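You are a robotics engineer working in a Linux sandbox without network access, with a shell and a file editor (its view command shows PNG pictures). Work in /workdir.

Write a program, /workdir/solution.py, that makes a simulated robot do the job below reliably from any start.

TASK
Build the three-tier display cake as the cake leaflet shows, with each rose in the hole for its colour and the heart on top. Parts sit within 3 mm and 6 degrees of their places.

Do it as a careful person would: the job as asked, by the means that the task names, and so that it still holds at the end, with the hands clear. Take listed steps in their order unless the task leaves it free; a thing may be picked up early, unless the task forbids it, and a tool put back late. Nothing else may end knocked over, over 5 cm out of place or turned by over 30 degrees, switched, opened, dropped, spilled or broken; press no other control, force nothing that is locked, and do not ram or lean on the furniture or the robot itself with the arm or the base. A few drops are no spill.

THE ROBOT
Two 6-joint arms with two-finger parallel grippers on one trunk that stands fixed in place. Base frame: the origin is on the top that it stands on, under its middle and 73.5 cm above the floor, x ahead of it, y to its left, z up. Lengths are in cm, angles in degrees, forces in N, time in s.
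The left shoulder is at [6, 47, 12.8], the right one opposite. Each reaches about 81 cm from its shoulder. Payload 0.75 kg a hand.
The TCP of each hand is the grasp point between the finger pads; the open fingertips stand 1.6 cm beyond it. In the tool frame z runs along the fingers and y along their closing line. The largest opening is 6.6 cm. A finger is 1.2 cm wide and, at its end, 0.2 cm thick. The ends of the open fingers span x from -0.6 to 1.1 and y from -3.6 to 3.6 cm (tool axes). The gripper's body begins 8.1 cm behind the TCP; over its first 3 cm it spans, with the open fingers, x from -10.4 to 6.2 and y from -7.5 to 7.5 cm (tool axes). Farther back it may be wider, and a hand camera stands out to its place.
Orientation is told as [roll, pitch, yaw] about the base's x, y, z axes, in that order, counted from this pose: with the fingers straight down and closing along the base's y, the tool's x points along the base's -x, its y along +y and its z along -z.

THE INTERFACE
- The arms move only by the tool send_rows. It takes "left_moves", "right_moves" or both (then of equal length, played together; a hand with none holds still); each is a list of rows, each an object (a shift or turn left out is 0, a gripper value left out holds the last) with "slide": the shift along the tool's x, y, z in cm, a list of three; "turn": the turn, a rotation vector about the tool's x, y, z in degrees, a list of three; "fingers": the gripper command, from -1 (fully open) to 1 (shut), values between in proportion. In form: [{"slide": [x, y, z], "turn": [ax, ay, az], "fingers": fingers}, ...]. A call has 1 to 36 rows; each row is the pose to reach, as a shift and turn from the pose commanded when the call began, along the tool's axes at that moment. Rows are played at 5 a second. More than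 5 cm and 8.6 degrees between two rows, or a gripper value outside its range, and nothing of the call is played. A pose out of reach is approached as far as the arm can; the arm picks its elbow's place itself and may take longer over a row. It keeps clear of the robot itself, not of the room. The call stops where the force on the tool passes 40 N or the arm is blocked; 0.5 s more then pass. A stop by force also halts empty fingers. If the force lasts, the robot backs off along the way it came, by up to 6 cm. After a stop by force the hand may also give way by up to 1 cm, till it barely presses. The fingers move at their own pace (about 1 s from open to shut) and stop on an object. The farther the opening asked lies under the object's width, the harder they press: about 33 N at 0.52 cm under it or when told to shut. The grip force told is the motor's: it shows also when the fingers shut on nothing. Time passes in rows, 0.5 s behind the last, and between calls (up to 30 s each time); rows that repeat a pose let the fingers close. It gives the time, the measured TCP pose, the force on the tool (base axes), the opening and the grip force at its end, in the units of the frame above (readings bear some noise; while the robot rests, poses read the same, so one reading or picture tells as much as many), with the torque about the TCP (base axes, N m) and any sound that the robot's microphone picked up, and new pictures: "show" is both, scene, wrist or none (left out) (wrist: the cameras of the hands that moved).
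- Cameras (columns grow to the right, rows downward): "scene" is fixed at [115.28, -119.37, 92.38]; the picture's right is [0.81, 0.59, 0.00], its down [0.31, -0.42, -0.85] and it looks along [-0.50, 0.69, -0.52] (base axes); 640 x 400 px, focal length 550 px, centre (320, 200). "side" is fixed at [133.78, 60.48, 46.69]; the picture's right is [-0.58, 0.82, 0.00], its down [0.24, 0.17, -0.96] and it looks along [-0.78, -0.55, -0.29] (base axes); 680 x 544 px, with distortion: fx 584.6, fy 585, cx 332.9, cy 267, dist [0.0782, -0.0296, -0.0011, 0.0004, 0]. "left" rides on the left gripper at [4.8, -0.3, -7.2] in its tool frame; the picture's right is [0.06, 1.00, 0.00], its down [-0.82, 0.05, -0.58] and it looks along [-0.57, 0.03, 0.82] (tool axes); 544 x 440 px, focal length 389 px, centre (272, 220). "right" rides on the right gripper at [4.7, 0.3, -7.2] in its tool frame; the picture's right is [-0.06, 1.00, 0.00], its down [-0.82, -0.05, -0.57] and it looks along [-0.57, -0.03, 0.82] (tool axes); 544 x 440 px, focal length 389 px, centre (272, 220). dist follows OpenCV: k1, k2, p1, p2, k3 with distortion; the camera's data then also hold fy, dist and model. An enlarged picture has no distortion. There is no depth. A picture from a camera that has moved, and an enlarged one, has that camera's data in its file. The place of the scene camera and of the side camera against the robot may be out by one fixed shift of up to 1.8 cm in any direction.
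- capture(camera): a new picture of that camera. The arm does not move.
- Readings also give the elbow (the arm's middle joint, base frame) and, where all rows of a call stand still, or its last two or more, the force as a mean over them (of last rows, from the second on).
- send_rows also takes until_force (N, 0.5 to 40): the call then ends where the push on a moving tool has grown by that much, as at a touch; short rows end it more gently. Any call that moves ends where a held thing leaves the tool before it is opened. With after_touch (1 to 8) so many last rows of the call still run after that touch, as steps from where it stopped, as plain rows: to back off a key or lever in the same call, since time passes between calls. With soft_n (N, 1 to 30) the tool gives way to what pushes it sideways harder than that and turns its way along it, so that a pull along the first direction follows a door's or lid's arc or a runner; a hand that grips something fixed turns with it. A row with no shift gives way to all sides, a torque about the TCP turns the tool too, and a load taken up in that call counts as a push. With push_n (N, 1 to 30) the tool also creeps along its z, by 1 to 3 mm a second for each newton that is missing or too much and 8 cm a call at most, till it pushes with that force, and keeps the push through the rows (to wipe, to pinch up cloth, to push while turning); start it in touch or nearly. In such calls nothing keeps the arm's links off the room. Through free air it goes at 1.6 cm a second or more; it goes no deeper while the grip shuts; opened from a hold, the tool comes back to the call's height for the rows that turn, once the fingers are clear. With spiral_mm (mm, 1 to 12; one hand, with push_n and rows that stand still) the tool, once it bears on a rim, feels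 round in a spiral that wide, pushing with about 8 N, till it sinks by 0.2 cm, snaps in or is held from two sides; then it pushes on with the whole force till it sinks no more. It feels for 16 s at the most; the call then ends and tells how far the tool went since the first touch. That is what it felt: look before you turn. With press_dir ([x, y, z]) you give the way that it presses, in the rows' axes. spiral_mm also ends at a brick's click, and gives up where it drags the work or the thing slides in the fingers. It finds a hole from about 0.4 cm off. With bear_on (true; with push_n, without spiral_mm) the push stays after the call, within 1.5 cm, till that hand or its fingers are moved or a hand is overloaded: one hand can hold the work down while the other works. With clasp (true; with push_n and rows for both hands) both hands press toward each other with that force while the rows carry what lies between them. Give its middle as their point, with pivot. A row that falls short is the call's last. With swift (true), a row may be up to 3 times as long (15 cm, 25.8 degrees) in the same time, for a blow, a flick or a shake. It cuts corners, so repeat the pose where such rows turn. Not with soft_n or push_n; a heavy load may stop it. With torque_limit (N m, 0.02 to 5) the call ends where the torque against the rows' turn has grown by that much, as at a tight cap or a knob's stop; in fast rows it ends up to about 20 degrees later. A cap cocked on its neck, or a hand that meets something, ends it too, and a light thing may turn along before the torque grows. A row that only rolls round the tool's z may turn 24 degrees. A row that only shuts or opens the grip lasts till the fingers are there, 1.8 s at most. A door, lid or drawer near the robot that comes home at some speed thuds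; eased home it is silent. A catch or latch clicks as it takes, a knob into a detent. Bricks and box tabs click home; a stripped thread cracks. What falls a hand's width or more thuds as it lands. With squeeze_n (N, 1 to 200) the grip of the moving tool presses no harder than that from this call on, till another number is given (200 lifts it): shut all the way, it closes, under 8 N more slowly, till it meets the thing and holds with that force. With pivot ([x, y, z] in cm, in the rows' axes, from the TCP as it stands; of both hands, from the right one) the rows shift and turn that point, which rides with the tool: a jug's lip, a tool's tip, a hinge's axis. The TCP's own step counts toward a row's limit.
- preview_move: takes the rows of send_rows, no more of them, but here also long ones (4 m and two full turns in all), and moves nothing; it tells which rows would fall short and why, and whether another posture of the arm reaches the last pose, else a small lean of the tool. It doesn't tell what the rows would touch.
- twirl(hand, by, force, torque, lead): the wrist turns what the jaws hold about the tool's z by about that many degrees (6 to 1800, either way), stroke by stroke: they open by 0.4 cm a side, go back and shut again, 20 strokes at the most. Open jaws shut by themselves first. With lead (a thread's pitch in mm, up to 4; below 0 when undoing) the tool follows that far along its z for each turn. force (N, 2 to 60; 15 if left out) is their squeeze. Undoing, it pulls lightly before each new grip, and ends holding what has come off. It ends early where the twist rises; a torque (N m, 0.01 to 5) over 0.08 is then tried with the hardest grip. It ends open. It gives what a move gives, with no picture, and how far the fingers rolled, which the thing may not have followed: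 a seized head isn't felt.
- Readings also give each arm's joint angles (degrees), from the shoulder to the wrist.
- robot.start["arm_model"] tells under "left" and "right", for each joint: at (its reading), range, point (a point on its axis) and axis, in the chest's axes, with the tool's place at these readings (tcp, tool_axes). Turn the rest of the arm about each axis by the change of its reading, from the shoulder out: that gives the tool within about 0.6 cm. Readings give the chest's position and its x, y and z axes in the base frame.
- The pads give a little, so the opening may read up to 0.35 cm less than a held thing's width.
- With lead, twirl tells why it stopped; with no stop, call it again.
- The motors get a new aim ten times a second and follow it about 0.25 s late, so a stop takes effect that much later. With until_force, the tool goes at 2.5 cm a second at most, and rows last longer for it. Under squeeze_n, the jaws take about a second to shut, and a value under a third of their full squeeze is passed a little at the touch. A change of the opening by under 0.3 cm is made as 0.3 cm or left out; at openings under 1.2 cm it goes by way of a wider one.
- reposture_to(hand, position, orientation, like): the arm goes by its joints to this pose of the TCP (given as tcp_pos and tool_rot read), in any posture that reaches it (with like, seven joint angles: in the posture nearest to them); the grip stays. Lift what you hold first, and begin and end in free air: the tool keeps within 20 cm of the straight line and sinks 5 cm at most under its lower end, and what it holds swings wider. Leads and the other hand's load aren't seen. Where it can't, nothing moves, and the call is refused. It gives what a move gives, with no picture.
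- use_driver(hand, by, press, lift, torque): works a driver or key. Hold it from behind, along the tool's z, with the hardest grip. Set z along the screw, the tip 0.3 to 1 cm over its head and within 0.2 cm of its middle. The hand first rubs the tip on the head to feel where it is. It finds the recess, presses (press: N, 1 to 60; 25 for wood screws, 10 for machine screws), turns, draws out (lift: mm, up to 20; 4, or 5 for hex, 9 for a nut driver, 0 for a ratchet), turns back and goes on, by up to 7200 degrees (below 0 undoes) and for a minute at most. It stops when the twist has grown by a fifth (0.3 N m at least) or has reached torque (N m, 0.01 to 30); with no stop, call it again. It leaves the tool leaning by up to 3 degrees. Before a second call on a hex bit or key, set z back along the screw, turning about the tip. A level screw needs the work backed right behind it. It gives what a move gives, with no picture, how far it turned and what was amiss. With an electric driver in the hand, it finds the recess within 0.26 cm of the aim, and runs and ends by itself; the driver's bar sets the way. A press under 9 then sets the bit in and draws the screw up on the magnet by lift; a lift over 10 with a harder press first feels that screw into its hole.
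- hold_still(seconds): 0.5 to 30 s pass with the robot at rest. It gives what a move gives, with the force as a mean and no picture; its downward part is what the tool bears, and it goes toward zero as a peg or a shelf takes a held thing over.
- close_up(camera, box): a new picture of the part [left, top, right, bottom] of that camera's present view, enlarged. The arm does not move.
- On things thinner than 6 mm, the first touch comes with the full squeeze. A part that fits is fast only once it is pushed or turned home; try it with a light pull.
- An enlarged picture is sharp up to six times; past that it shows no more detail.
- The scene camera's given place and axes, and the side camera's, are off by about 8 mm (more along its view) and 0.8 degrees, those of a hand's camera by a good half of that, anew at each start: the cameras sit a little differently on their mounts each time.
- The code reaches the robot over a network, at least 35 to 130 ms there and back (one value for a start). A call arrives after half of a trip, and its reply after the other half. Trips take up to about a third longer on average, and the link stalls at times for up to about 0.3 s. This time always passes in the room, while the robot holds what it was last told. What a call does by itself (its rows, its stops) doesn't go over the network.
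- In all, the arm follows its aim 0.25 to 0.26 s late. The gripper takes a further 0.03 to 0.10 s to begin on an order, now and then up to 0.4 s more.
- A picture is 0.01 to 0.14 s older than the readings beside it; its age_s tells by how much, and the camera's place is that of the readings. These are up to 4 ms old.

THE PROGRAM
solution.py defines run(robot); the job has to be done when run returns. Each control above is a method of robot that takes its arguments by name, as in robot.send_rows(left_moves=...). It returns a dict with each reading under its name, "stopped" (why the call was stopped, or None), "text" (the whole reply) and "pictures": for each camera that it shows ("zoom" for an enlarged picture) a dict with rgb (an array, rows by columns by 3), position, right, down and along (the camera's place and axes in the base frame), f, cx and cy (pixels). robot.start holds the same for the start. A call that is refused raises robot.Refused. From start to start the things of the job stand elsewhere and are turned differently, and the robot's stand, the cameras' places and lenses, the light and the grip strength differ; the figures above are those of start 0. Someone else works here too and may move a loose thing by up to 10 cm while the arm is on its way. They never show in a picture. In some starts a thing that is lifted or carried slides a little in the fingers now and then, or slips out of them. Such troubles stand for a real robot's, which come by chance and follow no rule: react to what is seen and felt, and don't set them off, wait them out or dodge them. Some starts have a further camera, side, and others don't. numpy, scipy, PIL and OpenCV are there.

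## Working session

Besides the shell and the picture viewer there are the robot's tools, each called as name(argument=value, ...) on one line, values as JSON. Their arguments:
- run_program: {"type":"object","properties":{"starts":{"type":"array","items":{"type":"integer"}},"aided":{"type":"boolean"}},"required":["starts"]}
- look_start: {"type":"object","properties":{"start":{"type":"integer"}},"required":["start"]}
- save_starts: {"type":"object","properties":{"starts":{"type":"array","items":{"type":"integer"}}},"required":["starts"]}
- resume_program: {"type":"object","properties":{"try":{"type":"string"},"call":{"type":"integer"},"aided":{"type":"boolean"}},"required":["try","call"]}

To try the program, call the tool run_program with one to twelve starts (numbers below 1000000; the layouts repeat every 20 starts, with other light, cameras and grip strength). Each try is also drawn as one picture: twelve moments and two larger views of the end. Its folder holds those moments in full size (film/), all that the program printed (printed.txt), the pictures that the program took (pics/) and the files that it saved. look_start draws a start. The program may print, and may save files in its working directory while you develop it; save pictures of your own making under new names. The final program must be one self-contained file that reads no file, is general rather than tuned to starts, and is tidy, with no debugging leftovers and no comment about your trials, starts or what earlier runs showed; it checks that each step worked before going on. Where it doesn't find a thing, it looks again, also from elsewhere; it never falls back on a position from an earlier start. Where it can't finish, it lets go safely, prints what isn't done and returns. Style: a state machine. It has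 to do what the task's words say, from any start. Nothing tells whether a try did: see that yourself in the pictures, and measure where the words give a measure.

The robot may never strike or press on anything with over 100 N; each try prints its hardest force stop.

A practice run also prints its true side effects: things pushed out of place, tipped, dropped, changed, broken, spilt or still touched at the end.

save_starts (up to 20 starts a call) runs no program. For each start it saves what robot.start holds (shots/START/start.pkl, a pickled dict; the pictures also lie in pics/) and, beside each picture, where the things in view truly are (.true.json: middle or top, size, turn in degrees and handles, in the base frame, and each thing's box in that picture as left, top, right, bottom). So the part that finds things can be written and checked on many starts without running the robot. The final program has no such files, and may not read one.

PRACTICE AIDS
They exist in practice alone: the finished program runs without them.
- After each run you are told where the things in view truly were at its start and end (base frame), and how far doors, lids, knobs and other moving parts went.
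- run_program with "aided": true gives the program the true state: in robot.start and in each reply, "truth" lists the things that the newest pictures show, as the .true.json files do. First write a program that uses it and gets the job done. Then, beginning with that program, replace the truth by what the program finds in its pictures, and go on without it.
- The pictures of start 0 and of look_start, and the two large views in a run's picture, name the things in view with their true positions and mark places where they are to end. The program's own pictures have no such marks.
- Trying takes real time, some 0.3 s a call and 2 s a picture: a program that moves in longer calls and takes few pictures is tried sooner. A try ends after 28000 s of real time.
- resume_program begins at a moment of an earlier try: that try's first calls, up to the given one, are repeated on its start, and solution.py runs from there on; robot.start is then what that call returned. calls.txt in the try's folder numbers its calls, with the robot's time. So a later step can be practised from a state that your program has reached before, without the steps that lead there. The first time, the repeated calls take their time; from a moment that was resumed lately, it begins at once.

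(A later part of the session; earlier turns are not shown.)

```bash
cd /workdir && cat src/80_build.py; cat exp/dev.py mk.sh
```

```text
# ---------------------------------------------------------------------------------------------- the state machine

SIDES = {"left": 1, "right": -1}
SQUEEZE = {"pillar": 12, "heart": 10, "middle": 30, "top": 25, **dict.fromkeys(ROSES, 6)}
SURVEY_POINTS = [(40, 34, 2), (56, 36, 2), (60, 20, 2), (62, 4, 2), (46, 20, 2), (36, 16, 2)]  # on the left; mirrored on the right
ROUGH_AIM, FINE_AIM = spread(0.25, 3), spread([0.06, 0.06, 0.15], [1.5, 1.5, 3])
GRASP_AIM, TIER_AIM = spread([0.1, 0.1, 0.12], 2), spread([0.08, 0.08, 0.15], [0.7, 0.7, 1])


class Builder:
    """Builds the cake.  Each state is a method that does one thing, checks it, and returns the next state."""

    def __init__(self, robot):
        self.robot = robot
        self.arms = [Arm(robot, side) for side in SIDES]
        self.scene = Scene(robot, self.arms)
        self.transfer = self.arm = self.part = self.place = self.target = None
        self.foreseen, self.skipped, self.visits = set(), set(), collections.Counter()

    def run(self, state):
        while state:
            self.visits[state.__name__] += 1
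            try:
                state = state()
            except (Interrupted, self.robot.Refused) as trouble:
                print(f"In state {state.__name__}: {trouble}")
                state = None if state == self.finish else self.recover if self.visits["recover"] < 25 else self.finish

    # ------------------------------------------------------------------------------------------ what the states share

    def other(self, arm):
        return self.arms[1 - self.arms.index(arm)]

    def obstacles(self, without=None):
        return [body for body in self.scene.bodies + self.scene.strayed if body is not without] + [Table]

    def planner(self):
        return Planner(self.arms, self.scene.board, self.obstacles())

    def go(self, arm, q, extra=()):
        path = arm.route(q, self.obstacles() + self.other(arm).bodies() + list(extra))
        if path is None:
            raise Interrupted(f"the {arm.side} arm finds no free way")
        arm.follow(path, 0.6 if arm.held else 1)

    def park(self, arm, extra=()):
        side = SIDES[arm.side]
        q = arm.joints_for(pose([34, 54 * side, 28], tool_rot(10 * side, 0)))
        if np.abs(q - arm.q).max() > 5:
            self.go(arm, q, extra)

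    def aim_camera(self, arm, point, away, elevations, subject=None, extra=()):
        """Brings a hand's camera to where it has a clear view of a point; tells whether it did."""
        other = self.other(arm).bodies()
        bodies = self.obstacles() + other + list(extra)
        for q in viewpoints(arm, np.asarray(point, float), away, elevations, bodies, self.obstacles(subject) + other)[:4]:
            if path := arm.route(q, bodies):
                arm.opening_asked = FULL_OPENING
                arm.follow(path)
                return True
        return False

    def cake(self):
        """The tiers that are in the cake, by their kinds."""
        return {tier.kind: tier for tier in self.scene.of_kind(*TIER_TOP) if tier.kind == "bottom" or tier.seat}

    def open_places(self, step):
        tier, kinds = step
        filled = {body.seat for body in self.scene.bodies}
        return [place for kind in kinds for place in places_on(self.cake()[tier], kind) if place not in filled]

    def steps_left(self):
        """The leaflet's steps from the first one that isn't done."""
        for index, step in enumerate(LEAFLET_STEPS):
            if step[0] not in self.cake() or set(self.open_places(step)) - self.skipped:
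                return LEAFLET_STEPS[index:]
        return []

    def take_stock(self):
        """Notes which parts sit in their places now."""
        for part in self.scene.of_kind(*SUNK):
            if part.seat and not part.seat.holds(part):
                part.seat = None
                part.ride_on(None)
        for step in LEAFLET_STEPS:
            for place in self.open_places(step) if step[0] in self.cake() else ():
                for part in self.scene.bodies:
                    if not part.bearer and place.holds(part):
                        part.seat = place
                        part.ride_on(place.bearer)
                        break

    def goal(self, rise):
        """The tool's pose at which the held part is so far above its target."""
        return raised(self.target.at, rise * UP) @ inverse(self.part.offset)

    def look_at_work(self, in_touch=False):
        """Looks at the held part and its place; tells whether both are still there."""
        arms = [self.arm, self.other(self.arm)] if self.arm.is_laden() else [self.arm]
        self.scene.look(arms, self.part.at[:3, 3], 4 + self.part.radius, in_touch)
        return self.arm.held is not None and self.place.bearer in self.scene.bodies

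    # ------------------------------------------------------------------------------------------ the states

    def prepare(self):
        """Takes the arms aside, measures where their cameras sit, and finds the board."""
        for arm in self.arms:
            side = SIDES[arm.side]
            arm.take_known_aim(arm.joints_for(pose([38, 42 * side, 30], tool_rot(-10 * side, 0))))
            views = []
            for opening in (0.8, 2.4, 4.2):
                arm.set_fingers(opening)
                views.append((View(arm.picture()), [Body(kind, at) for kind, at in arm.fingers()]))
            arm.mount = fit_mount(arm.mount, views[::-1])
            self.park(arm)
        return self.survey if any(self.scene.find_board() for _ in range(2)) else self.finish

    def survey(self):
        """Looks for missing things: where they were lost, or else over the whole table."""
        scene, clutter = self.scene, [Body("clutter", pose())]
        near, scene.lost_at = scene.lost_at[:3], []
        views = [view for point in near or WHOLE_TABLE for view in scene.look([], point, 17)]
        scene.search(views, ("bottom", "middle"))
        for arm in self.arms:
            side = SIDES[arm.side]
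            points = [p for p in near for _ in range(2) if p[1] * side > -8] if near else np.multiply(SURVEY_POINTS, [1, side, 1])
            if len(points) and not arm.held and scene.missing():
                self.park(self.other(arm), clutter)
                for point in points:
                    if self.aim_camera(arm, point, 27, (45, 85), extra=clutter):
                        views += [view for view in scene.look([arm]) if view.fit > 0.25]
        scene.search(views, KIT)
        print("Not found:", ", ".join(NAMES[kind] for kind in scene.missing()) or "nothing")
        return self.choose

    def choose(self):
        """Decides what to do next."""
        scene = self.scene
        self.take_stock()
        if scene.lost_at:
            return self.survey
        steps = self.steps_left()
        if not steps:
            return self.verify
        if "bottom" in scene.missing() or self.visits["approach"] > 80:
            return self.survey if self.may_retry("bottom tier", 3) and self.visits["approach"] <= 80 else self.finish
        if self.arm and self.arm.held:
            return self.carry
        places = [place for place in self.open_places(steps[0]) if place not in self.skipped]
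        parts = [part for part in scene.of_kind(*{place.kind for place in places}) if not part.seat]
        planner, transfer = self.planner(), None
        if len(steps) not in self.foreseen:
            transfer = planner.foresee(steps, self.cake())
            self.foreseen |= set() if transfer and self.may_retry("fetch", 8) else {len(steps)}
        transfer = transfer or planner.choose(parts, places)
        if transfer:
            self.transfer, self.arm, self.part, self.place = transfer, transfer.arm, transfer.part, transfer.place
            print(f"The {self.arm.side} arm takes a {NAMES[self.part.kind]} to {'the cake' if self.place.final else 'a better spot'}.")
            return self.approach
        if self.may_retry(len(steps), 2):
            return self.survey
        if places[0].kind not in ROSES:
            return self.finish
        self.skipped |= set(places)
        return self.choose

    def may_retry(self, what, times):
        self.visits[what] += 1
        return self.visits[what] <= times

    def approach(self):
        """Brings the open hand before the part and checks that the part is still there."""
        arm, part = self.arm, self.part
        self.park(self.other(arm))
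        expected = part.at @ self.transfer.tool
        arm.opening_asked = widest_opening(expected, self.transfer.width, self.obstacles(part))
        self.go(arm, arm.nearest_joints(raised(expected, STAND_OFF * way_out(arm, expected, self.obstacles()))))
        self.scene.look([arm], part.middle)
        moved = gap(expected, part.at @ self.transfer.tool, part.middle)
        return self.take if part in self.scene.bodies and length(moved[:3]) < 0.7 and length(moved[3:]) < 12 else self.choose

    def take(self):
        """Puts the fingers about the part, shuts them, and checks the opening."""
        arm, part = self.arm, self.part
        for _ in range(3):
            self.transfer = self.planner().amended(self.transfer, arm.hand.at)
            if self.transfer.safety <= 0:
                part.failures[arm.side] += 1
                return self.withdraw
            tool, width = self.transfer.tool, self.transfer.width
            goal = part.at @ tool
            arm.opening_asked = widest_opening(goal, width, self.obstacles(part))
            arm.settle(raised(goal, 2 * way_out(arm, goal, self.obstacles())), PAD, ROUGH_AIM)
            self.scene.look([arm], part.middle)
            if part not in self.scene.bodies:
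                return self.withdraw
            moved = gap(goal, part.at @ tool, apply(goal, PAD))
            if length(moved[:3]) < 0.3 and length(moved[3:]) < 4:
                break
        arm.follow([arm.nearest_joints(raised(goal, moved[:3]))], 0.3)
        arm.settle(raised(goal, moved[:3]), PAD, GRASP_AIM, 4)
        arm.set_fingers(0, squeeze_n=SQUEEZE[part.kind])
        part.ride_on(arm.hand)
        part.offset = nudged(inverse(tool), gap(inverse(tool), part.offset, PAD) * [1, 0, 1, 0, 1, 0], PAD)  # the pads set it square
        arm.held = part
        if -0.9 < arm.opening - width < 0.5 + 0.5 * (width < 1):
            return self.lift
        print(f"The fingers stopped at {arm.opening:.2f} cm, not at about {width} cm.")
        part.failures[arm.side] += 1
        return self.release

    def lift(self):
        """Lifts the part, and sees how it lies in the fingers."""
        arm, part = self.arm, self.part
        goal = raised(arm.hand.at, 4 * UP)
        arm.slide(4 * UP, 0.25, in_touch=True)
        arm.settle(goal, PAD, spread(0.6, 5), 3)
        self.scene.look([arm], part.middle)
        if arm.held:
            return self.carry
        part.failures[arm.side] += 1
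        return self.choose

    def carry(self):
        """Brings the held part over a place that the arm can put it in as it holds it."""
        arm, part, steps = self.arm, self.part, self.steps_left()
        places = [place for place in self.open_places(steps[0]) if place.kind == part.kind] if steps else []
        places = [self.place] * (self.place in places or not self.place.final) + places
        rests = resting_places(part.kind, self.scene.board, self.obstacles(part))
        if not self.may_retry(("carry", self.visits["approach"]), 4):
            places = []
        self.target = self.planner().set_down(arm, itertools.chain(places, rests))
        if self.target is None or not self.may_retry(("rest", self.visits["approach"]), 8):
            return self.finish
        self.place = self.target.bearer
        self.park(self.other(arm))
        self.go(arm, arm.nearest_joints(self.goal(self.place.sunk + 1.8)))
        if arm.is_laden():
            self.aim_camera(self.other(arm), self.target.middle, 19, (-5, 15), part)
        return self.align if self.look_at_work() else self.choose

    def align(self):
        """Brings the part's lower end just over its hole, till pictures show it to be there."""
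        arm, rise = self.arm, self.place.sunk - self.target.offset[2, 3] + 0.35
        tolerance = TIER_AIM if arm.is_laden() else FINE_AIM if self.place.sunk else ROUGH_AIM
        for _ in range(4):
            if length(gap(arm.hand.at, self.goal(rise))[:2]) > 1.5:
                return self.carry
            arm.settle(self.goal(rise), self.part.offset[:3, 3], tolerance)
            if not self.look_at_work():
                return self.choose
            if arm.fine_step(self.goal(rise), self.part.offset[:3, 3], tolerance)[1] < 1.8:
                break
        return self.insert

    def insert(self):
        """Lowers the part into its place, and checks that it goes in."""
        arm, part, place = self.arm, self.part, self.place
        for rise in sorted({max(place.sunk - 0.8 - self.target.offset[2, 3], 0), 0}, reverse=True):
            arm.press(self.goal(rise), part.offset[:3, 3], TIER_AIM if arm.is_laden() else FINE_AIM)
            if not self.look_at_work(in_touch=True):
                return self.choose
            off = gap(raised(self.target.at, rise * UP), part.at)
            if place.sunk and (off[2] > 0.45 or length(off[:2]) > 0.3):
                print(f"The {NAMES[part.kind]} doesn't go in.")
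                arm.slide((place.sunk + 0.5) * UP, 0.25, in_touch=True)
                return self.carry
        return self.release

    def release(self):
        """Opens the fingers as far as there is room."""
        arm, part = self.arm, self.part
        part.ride_on(None)
        arm.held = None
        if self.target and self.target.offset[2, 3] and length(part.at[:3, 3] - self.target.middle) < 1:
            part.at = raised(part.at, -self.target.offset[2, 3] * UP)
        arm.set_fingers(widest_opening(arm.hand.at, max(arm.opening, self.transfer.width), self.obstacles(part)))
        return self.withdraw

    def withdraw(self):
        """Takes the open hand away, and sees where the part has come to rest."""
        arm, part, scene = self.arm, self.part, self.scene
        arm.slide(STAND_OFF * way_out(arm, arm.hand.at, self.obstacles()), 0.25, in_touch=True)
        if part in scene.bodies:
            part.doubt = spread(0.2, 5)
            scene.look([arm], part.middle, 4 + part.radius)
            self.take_stock()
            if self.place.final:
                print(f"The {NAMES[part.kind]} {'sits' if part.seat else 'does not sit'} in its place.")
                part.failures[arm.side] += not part.seat
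        self.target = None
        return self.choose

    def recover(self):
        """After a move that ended early: gets the arms free, and sees what is still in the hand."""
        for arm in self.arms:
            if arm.held and arm.is_shut():
                self.scene.lose(arm.held)
            if not arm.aim_known:
                if not arm.held:
                    arm.opening_asked = max(arm.opening, 1)
                if arm.gaps(arm.q[None], self.obstacles(), 4)[0] < 3:
                    arm.slide(5 * (UP if arm.held else way_out(arm, arm.hand.at, self.obstacles())), 0.4, in_touch=True)
                arm.take_known_aim(arm.nearest_joints(arm.hand.at, 30) - arm.sag(arm.q))
        if self.arm:
            self.part.failures[self.arm.side] += 1
            self.scene.look([self.arm], self.part.middle, 12)
        return self.choose

    def verify(self):
        """Looks at the finished cake from both sides."""
        bottom = self.cake()["bottom"]
        for arm in self.arms:
            self.park(self.other(arm))
            if self.aim_camera(arm, bottom.middle + 9 * UP, 32, (10, 40)):
                self.scene.look([arm], bottom.middle + 12 * UP, 16)
        self.take_stock()
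        return self.choose if self.steps_left() and self.may_retry("repair", 3) else self.finish

    def finish(self):
        """Takes the hands away and tells what isn't done."""
        for arm in self.arms:
            self.park(arm)
        left = collections.Counter(KIT) - collections.Counter(body.kind for body in self.scene.bodies if body.seat or body.kind == "bottom")
        print("Not in place: " + ", ".join(f"{count} x {NAMES[kind]}" for kind, count in left.items()) if left else "The cake is built.")


def run(robot):
    builder = Builder(robot)
    builder.run(builder.prepare)

# ======================= development hook (not part of the final program)
import pickle, time, traceback, glob, os, sys
np.set_printoptions(precision=2,suppress=True,linewidth=220)
LOG=[]; LOOKS=[]; STATES=[]; DEV=dict(n=0,t=0,truth=None)
class Recorder:
    def __init__(s,robot): s.robot=robot; s.start=robot.start; s.Refused=robot.Refused; s.keep('start',{},robot.start)
    def keep(s,name,k,r):
        d={a:b for a,b in r.items() if a not in('pictures','text','arm_model')}
        d['pictures']={c:{a:b for a,b in p.items() if a!='rgb'} for c,p in r.get('pictures',{}).items()}
        d.update(call=name,args=k,n=DEV['n'],cpu=time.process_time(),wall=time.time()); LOG.append(d); DEV['t']=r.get('time_s',DEV['t'])
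        for p in r.get('pictures',{}).values(): p['n']=DEV['n']
        if r.get('pictures') and r.get('truth'): DEV['truth']=r['truth']
        if r.get('stopped'): print('   STOP',DEV['n'],r['stopped'])
        if 'sound' in r: print('   SOUND',DEV['n'],r['sound'])
    def __getattr__(s,name):
        def f(**k):
            DEV['n']+=1; r=getattr(s.robot,name)(**k); s.keep(name,k,r); return r
        return f
_vinit=View.__init__
def vinit(s,picture,*a,**k): _vinit(s,picture,*a,**k); s.n=picture.get('n')
View.__init__=vinit
TK={'bottom tier':'bottom','middle tier':'middle','top tier':'top','pillar':'pillar','red rose':'red','pink rose':'pink','yellow rose':'yellow'}
def snapshot(scene,views,tag):
    for v in views:
        LOOKS.append(dict(n=v.n,tag=tag,at=v.at,f=v.f,centre=v.centre,cam=v.arm.side if v.arm else 'zoom',fit=getattr(v,'fit',None),riders=v.riders,
            clouds=[np.column_stack([c.centres,c.radii]) for c in v.obstacles if c.kind=='arm'],fingers=[(b.kind,b.at) for b in v.obstacles if b.kind!='arm'],
            bodies=[(b.kind,b.at,id(b),'seat' if b.seat else 'held' if b.bearer else '') for b in scene.bodies],missing=scene.missing(),truth=DEV['truth']))
_look=Scene.look
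def look(s,arms,*a,**k):
    b=DEV['b']; p=b.part; at0=p.at if p else None; off0=p.offset if p else None; h0=[x.calibration.links(x.q)[2] for x in arms]
    V=_look(s,arms,*a,**k); snapshot(s,V,DEV['state']); txt='   look %s'%[v.n for v in V]
    for x,v,h in zip(arms,V,h0): g=gap(h,x.hand.at); txt+=' %s fit %.2f hand %.2f/%.1f'%(x.side[0],v.fit,length(g[:3]),length(g[3:]))
    if p in s.bodies and DEV['state'] not in('survey','verify'):
        ag=agreement([o.seek(3) for o in outlines_of(V,[p],s.bodies)]); g=gap(at0,p.at); txt+=' | part a %.2f d%s %.0f'%(ag,g[:3],length(g[3:]))
        if b.target and b.arm.held: txt+=' | to target %s tilt %.1f'%(p.at[:3,3]-b.target.middle,angle_between(p.axis,b.target.at[:3,2]))+(' yaw %.1f'%gap(b.target.at,p.at)[5] if p.kind in SYMMETRY else '')
        elif DEV['state']=='withdraw' and b.place: txt+=' | to place %s tilt %.1f'%(p.at[:3,3]-b.place.middle,angle_between(p.axis,b.place.at[:3,2]))
        if b.arm.held and DEV['state']=='lift': g=gap(inverse(b.transfer.tool),p.offset,PAD); txt+=' | in hand %s w %.2f'%(g,b.arm.opening)
    print(txt); return V
Scene.look=look
if LIMIT.get('trust'):
    _amiss=Scene.is_amiss; _loosen=Scene.loosen; _release=Builder.release
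    Scene.is_amiss=lambda s,body,*a: body is DEV['b'].part and DEV['state'] in('approach','take') and not body.bearer and _amiss(s,body,*a) and presence(body,a[0],s.bodies)[0]<.1
    def loosen(s,body,slack=1.):
        _loosen(s,body,slack)
        if body.is_held() and body.kind in SMALL_PARTS or DEV['state']=='withdraw' and body is DEV['b'].part and DEV['b'].place.sunk and body.kind in SMALL_PARTS: body.doubt=spread(.003,.03)
    Scene.loosen=loosen
    def release(b):
        r=_release(b)
        if b.target and b.place.sunk and b.part.kind in SMALL_PARTS: b.part.at=pose(b.place.middle,turn_onto(b.part.axis,UP)@b.part.at[:3,:3])
        return r
    release.__name__='release'; Builder.release=release
if LIMIT.get('noroses'): LEAFLET_STEPS[:]=[s for s in LEAFLET_STEPS if s[1][0] not in ROSES]
if LIMIT.get('noroses'):
    _foresee=Planner.foresee
    def foresee(p,steps,tiers):
        h=[b for b in p.bodies if b.kind=='heart']
        if h and not DEV.get('heart'):
            DEV['heart']=1; h=h[0]; G=grasps_of('heart'); best=None
            for rest in itertools.islice(resting_places('heart',p.board,p.others(h)),12):
                t=Transfer(p.arms[0],h,rest,*G.best(p.picking(p.arms[0],h),G.at_place(p.arms[0],rest,p.others(h))))
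                if t.safety>.6: return t
        return _foresee(p,steps,tiers)
    Planner.foresee=foresee
MOVES=[]; _follow=Arm.follow
def follow(a,path,pace=1.,in_touch=False):
    q0=a.q.copy(); _follow(a,path,pace,in_touch); g=gap(a.tool_at(path[-1]),a.hand.at)
    MOVES.append(dict(n=DEV['n'],side=a.side,q0=q0,end=np.array(path[-1]),q=a.q.copy(),aim=a.aim.copy(),extra=a.extra_sag.copy(),held=a.held and a.held.kind,state=DEV['state'],off=g))
    if length(g[:3])>.8: print('   MISSED',DEV['n'],g,'q',a.q,'err',a.q-path[-1],'extra',a.extra_sag)
Arm.follow=follow
def dump(b):
    r=b.robot.hold_still(seconds=.5)
    STATES.append(dict(n=DEV['n'],key=(r['time_s'],tuple(r['left_tcp_pos']),tuple(r['right_tcp_pos'])),pics={c:dict(p,rgb=np.zeros(p['rgb'].shape[:2]+(1,),bool)[...,:0]) for c,p in b.robot.start['pictures'].items()},
        arms=[dict(values=a.calibration.values,doubt=a.calibration.doubt,sightings=dict(a.calibration.sightings),attrs={k:getattr(a,k) for k in('mount','aim','aim_known','extra_sag','opening_asked')}) for a in b.arms],
        camera=(b.scene.camera.at,b.scene.camera.doubt),bodies=[(x.kind,x.at,x.doubt) for x in b.scene.bodies],foreseen=set(b.foreseen)))
    return DEV['n']
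def restore(robot):
    r=robot.start; key=(r['time_s'],tuple(r['left_tcp_pos']),tuple(r['right_tcp_pos'])); best=(1e9,None)
    for f in glob.glob('/workdir/runs/*/states.pkl'):
        for s in pickle.load(open(f,'rb')):
            d=abs(s['key'][0]-key[0])*.01+length(np.subtract(s['key'][1],key[1]))+length(np.subtract(s['key'][2],key[2]))
            if d<best[0]: best=d,s,f
    s=best[1]; print('resumed from',best[2],s['n'],round(best[0],2)); robot.start=dict(r,pictures=s['pics']); b=Builder(robot); DEV['n']=0
    for a,d in zip(b.arms,s['arms']):
        a.calibration.take(d['values']); a.calibration.doubt=d['doubt']; a.calibration.sightings=d['sightings']; a.__dict__.update(d['attrs']); a.note(r)
    b.scene.camera.at,b.scene.camera.doubt=s['camera']; b.scene.bodies=[Body(*x) for x in s['bodies']]; b.scene.board=b.scene.bodies[0]; b.foreseen=s['foreseen']
    return b
def save():
    for name,x in(('log',LOG),('looks',LOOKS),('states',STATES),('moves',MOVES)): pickle.dump(x,open(name+'.pkl','wb'))
class Enough(BaseException): pass
def wrap_state(name):
    f=getattr(Builder,name)
    @functools.wraps(f)
    def g(b):
        DEV['state']=name; extra=''
        if time.time()-LOG[0]['wall']>LIMIT['wall']: print('WALL LIMIT'); raise Enough
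        if name=='choose' and not any(a.held for a in b.arms) and not b.scene.lost_at:
            extra=' RESUME %d'%dump(b)
            if sum(bool(x.seat) for x in b.scene.bodies)>=LIMIT['seated'] or b.visits['approach']>=LIMIT['transfers']: raise Enough
        if name=='approach':
            T=b.part.at@b.transfer.tool; extra=' %s %s axis %s tool z %s y %s -> %s safety %.2f w %.1f'%(b.part.kind,b.part.middle,b.part.axis,T[:3,2],T[:3,1],b.place.middle,b.transfer.safety,b.transfer.width)
        print('[%d t%d cpu%d] %s%s'%(DEV['n'],DEV['t'],time.process_time(),name,extra),flush=True); return f(b)
    setattr(Builder,name,g)
for name,f in list(Builder.__dict__.items()):
    if name in STATE_NAMES: wrap_state(name)
def run(robot):
    robot=Recorder(robot); out=sys.stdout; sys.stdout=open('trace.txt','w',buffering=1)
    try:
        if robot.start['time_s']>1: b=DEV['b']=restore(robot); b.run(b.choose)
        else: b=DEV['b']=Builder(robot); b.run(b.prepare)
    except Enough: pass
    except Exception: traceback.print_exc(file=sys.stdout); traceback.print_exc(file=out)
    save(); sys.stdout.close(); sys.stdout=out
    import resource
    print('seated',sum(bool(x.seat) for x in b.scene.bodies),'visits',{k:b.visits[k] for k in('survey','approach','recover')},'calls',DEV['n'],'cpu',round(time.process_time()),'MB',resource.getrusage(0).ru_maxrss//1024)
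#!/bin/bash
# mk.sh final | mk.sh [seated transfers]
cd /workdir
if [ "$1" = final ]; then cat src/*.py > solution.py; else
( cat src/*.py; echo "LIMIT=dict(seated=${1:-99},transfers=${2:-60},trust=${3:-0},noroses=${4:-0},wall=${WALL:-3900}); STATE_NAMES='prepare survey choose approach take lift carry align insert release withdraw recover verify finish nudge inspect press'.split()"; cat exp/dev.py ) > solution.py; fi
python3 -c "import ast;ast.parse(open('solution.py').read())"
```

```bash
cd /workdir && cat lab/ed.py lab/p1.py lab/p4.py lab/tr.sh; cat /tmp/l2a.log | tail -n 3; cat /tmp/l2b.log | tail -n 3
```

```text
def sub(f,*pairs):
    s=open(f).read()
    for a,b in zip(pairs[::2],pairs[1::2]):
        assert s.count(a)==1,(f,a,s.count(a)); s=s.replace(a,b)
    open(f,'w').write(s)
def between(f,a,b,new):
    s=open(f).read(); i=s.index(a); j=s.index(b,i) if b else len(s); open(f,'w').write(s[:i]+new+s[j:])
from fit_run import *
class Rob:
    def __init__(s,r):
        d=pickle.load(open(f'/workdir/runs/{r}/log.pkl','rb'))[0]; s.start=d
def play(r,verbose=True):
    F=pickle.load(open(f'/workdir/lab/fits/{r}.pkl','rb')); B=[S.Body(k,at) for k,at,t in F['bodies']]; arms=[S.Arm(Rob(r),s) for s in('left','right')]
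    for a in arms: a.calibration.take(0*a.calibration.values)
    out=[]; t0=time.time()
    for i,(tier,kinds) in enumerate(S.LEAFLET_STEPS):
        T={b.kind:b for b in B if b.kind=='bottom' or b.kind in S.TIER_TOP and b.seat}
        if tier not in T: break
        places=[p for k in kinds for p in S.places_on(T[tier],k)]; n=0; ahead=True
        while places and n<14:
            parts=[b for b in B if b.kind in kinds and not b.seat]; n+=1
            if not parts: out.append('[missing]'); break
            P=S.Planner(arms,B[0],B+[S.Table]); t=ahead and P.foresee(S.LEAFLET_STEPS[i:],T); ahead=bool(t); t=t or P.choose(parts,places)
            if t is None: out.append('[NONE %s %s]'%([(b.kind,b.middle.round().tolist(),b.axis.round(1).tolist()) for b in parts],[p.middle.round().tolist() for p in places])); break
            gr,tau=[(g,x) for g in S.GRIPS[t.part.kind] for x in g.tilts][t.grasp[0]]
            out.append('%s%s%s%s%d:%.1f'%('!'*ahead,'' if t.place.final else '*R' if t.place.sunk else '*L',t.part.kind[:3],t.arm.side[0].upper(),tau,t.safety)+('/%d'%gr.lean)*bool(gr.lean))
            t.part.at=t.place.at
            if t.place.final: t.part.seat=t.place; places.remove(t.place)
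    print(r[9:],' '.join(out),'t%d'%(time.time()-t0),flush=True)
    return B,arms
if __name__=='__main__':
    for i in sys.argv[1:] or range(20): play(COLLECTED[int(i)])
from p1 import *
def why(i,kind,near):
    r=COLLECTED[i]; F=pickle.load(open(f'/workdir/lab/fits/{r}.pkl','rb')); B=[S.Body(k,at) for k,at,t in F['bodies']]; arms=[S.Arm(Rob(r),s) for s in('left','right')]
    for a in arms: a.calibration.take(0*a.calibration.values)
    p=min([b for b in B if b.kind==kind],key=lambda b:S.length(b.middle[:2]-near)); G=S.grasps_of(kind); O=[b for b in B if b is not p]+[S.Table]
    print(kind,p.middle,'axis',p.axis,'x',p.at[:3,0],[(b.kind,b.middle.round(1).tolist()) for b in O if S.length(b.middle-p.middle)<b.radius+9 and b.kind!='table'])
    rows=[(g,x) for g in S.GRIPS[kind] for x in g.tilts]
    for a in arms:
        T=p.at@G.tools; q=a.joints_for(T); sp=np.where(G.allowed,S.spare_travel(q),-9); res=[]
        for i,j in zip(*np.nonzero(sp>-.6)):
            w=G.widths[i]+.6; f={b:S.finger_clearance(T[i,j][None],w,[b],2)[0] for b in O}; h={b:S.clearance(a.balls(q[i,j][None],w),[b],3)[0] for b in O}; bf=min(f,key=f.get); bh=min(h,key=h.get)
            res.append((min(sp[i,j],f[bf]/.3,h[bh]),'%s lean %d tilt %d spin %d travel %.2f q %s finger %s %.2f hand %s %.2f z %s'%(a.side,rows[i][0].lean,rows[i][1],S.SPINS[j],sp[i,j],q[i,j].round(),bf.kind,f[bf],bh.kind,h[bh],T[i,j][:3,2])))
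        for x in sorted(res)[::-1][:4]: print('  %.2f'%x[0],x[1])
why(3,'pink',[68,-1]); why(19,'heart',[61,4])
#!/bin/bash
# condensed trace
grep -v "^   look" /workdir/runs/$1*/trace.txt | grep -v "\] \(take\|lift\|align\|insert\|release\|withdraw\|choose\|carry\|prepare\)" | grep -v "takes a .* to the cake" | sed 's/ cpu[0-9]*//; s/ tool z.*->/ ->/; s/  */ /g' | awk '/sits in its place/{printf " OK"; next}{printf "\n%s",$0}END{print ""}' | cut -c1-${2:-170}
/workdir/runs/018_start101 147 pictures; held: {'pillar': (48, 0.87, 0)}
/workdir/runs/018_start108 127 pictures; held: {'pillar': (34, 0.79, 0)}
/workdir/runs/018_start113 166 pictures; held: {'pillar': (41, 0.8, 0)}
```

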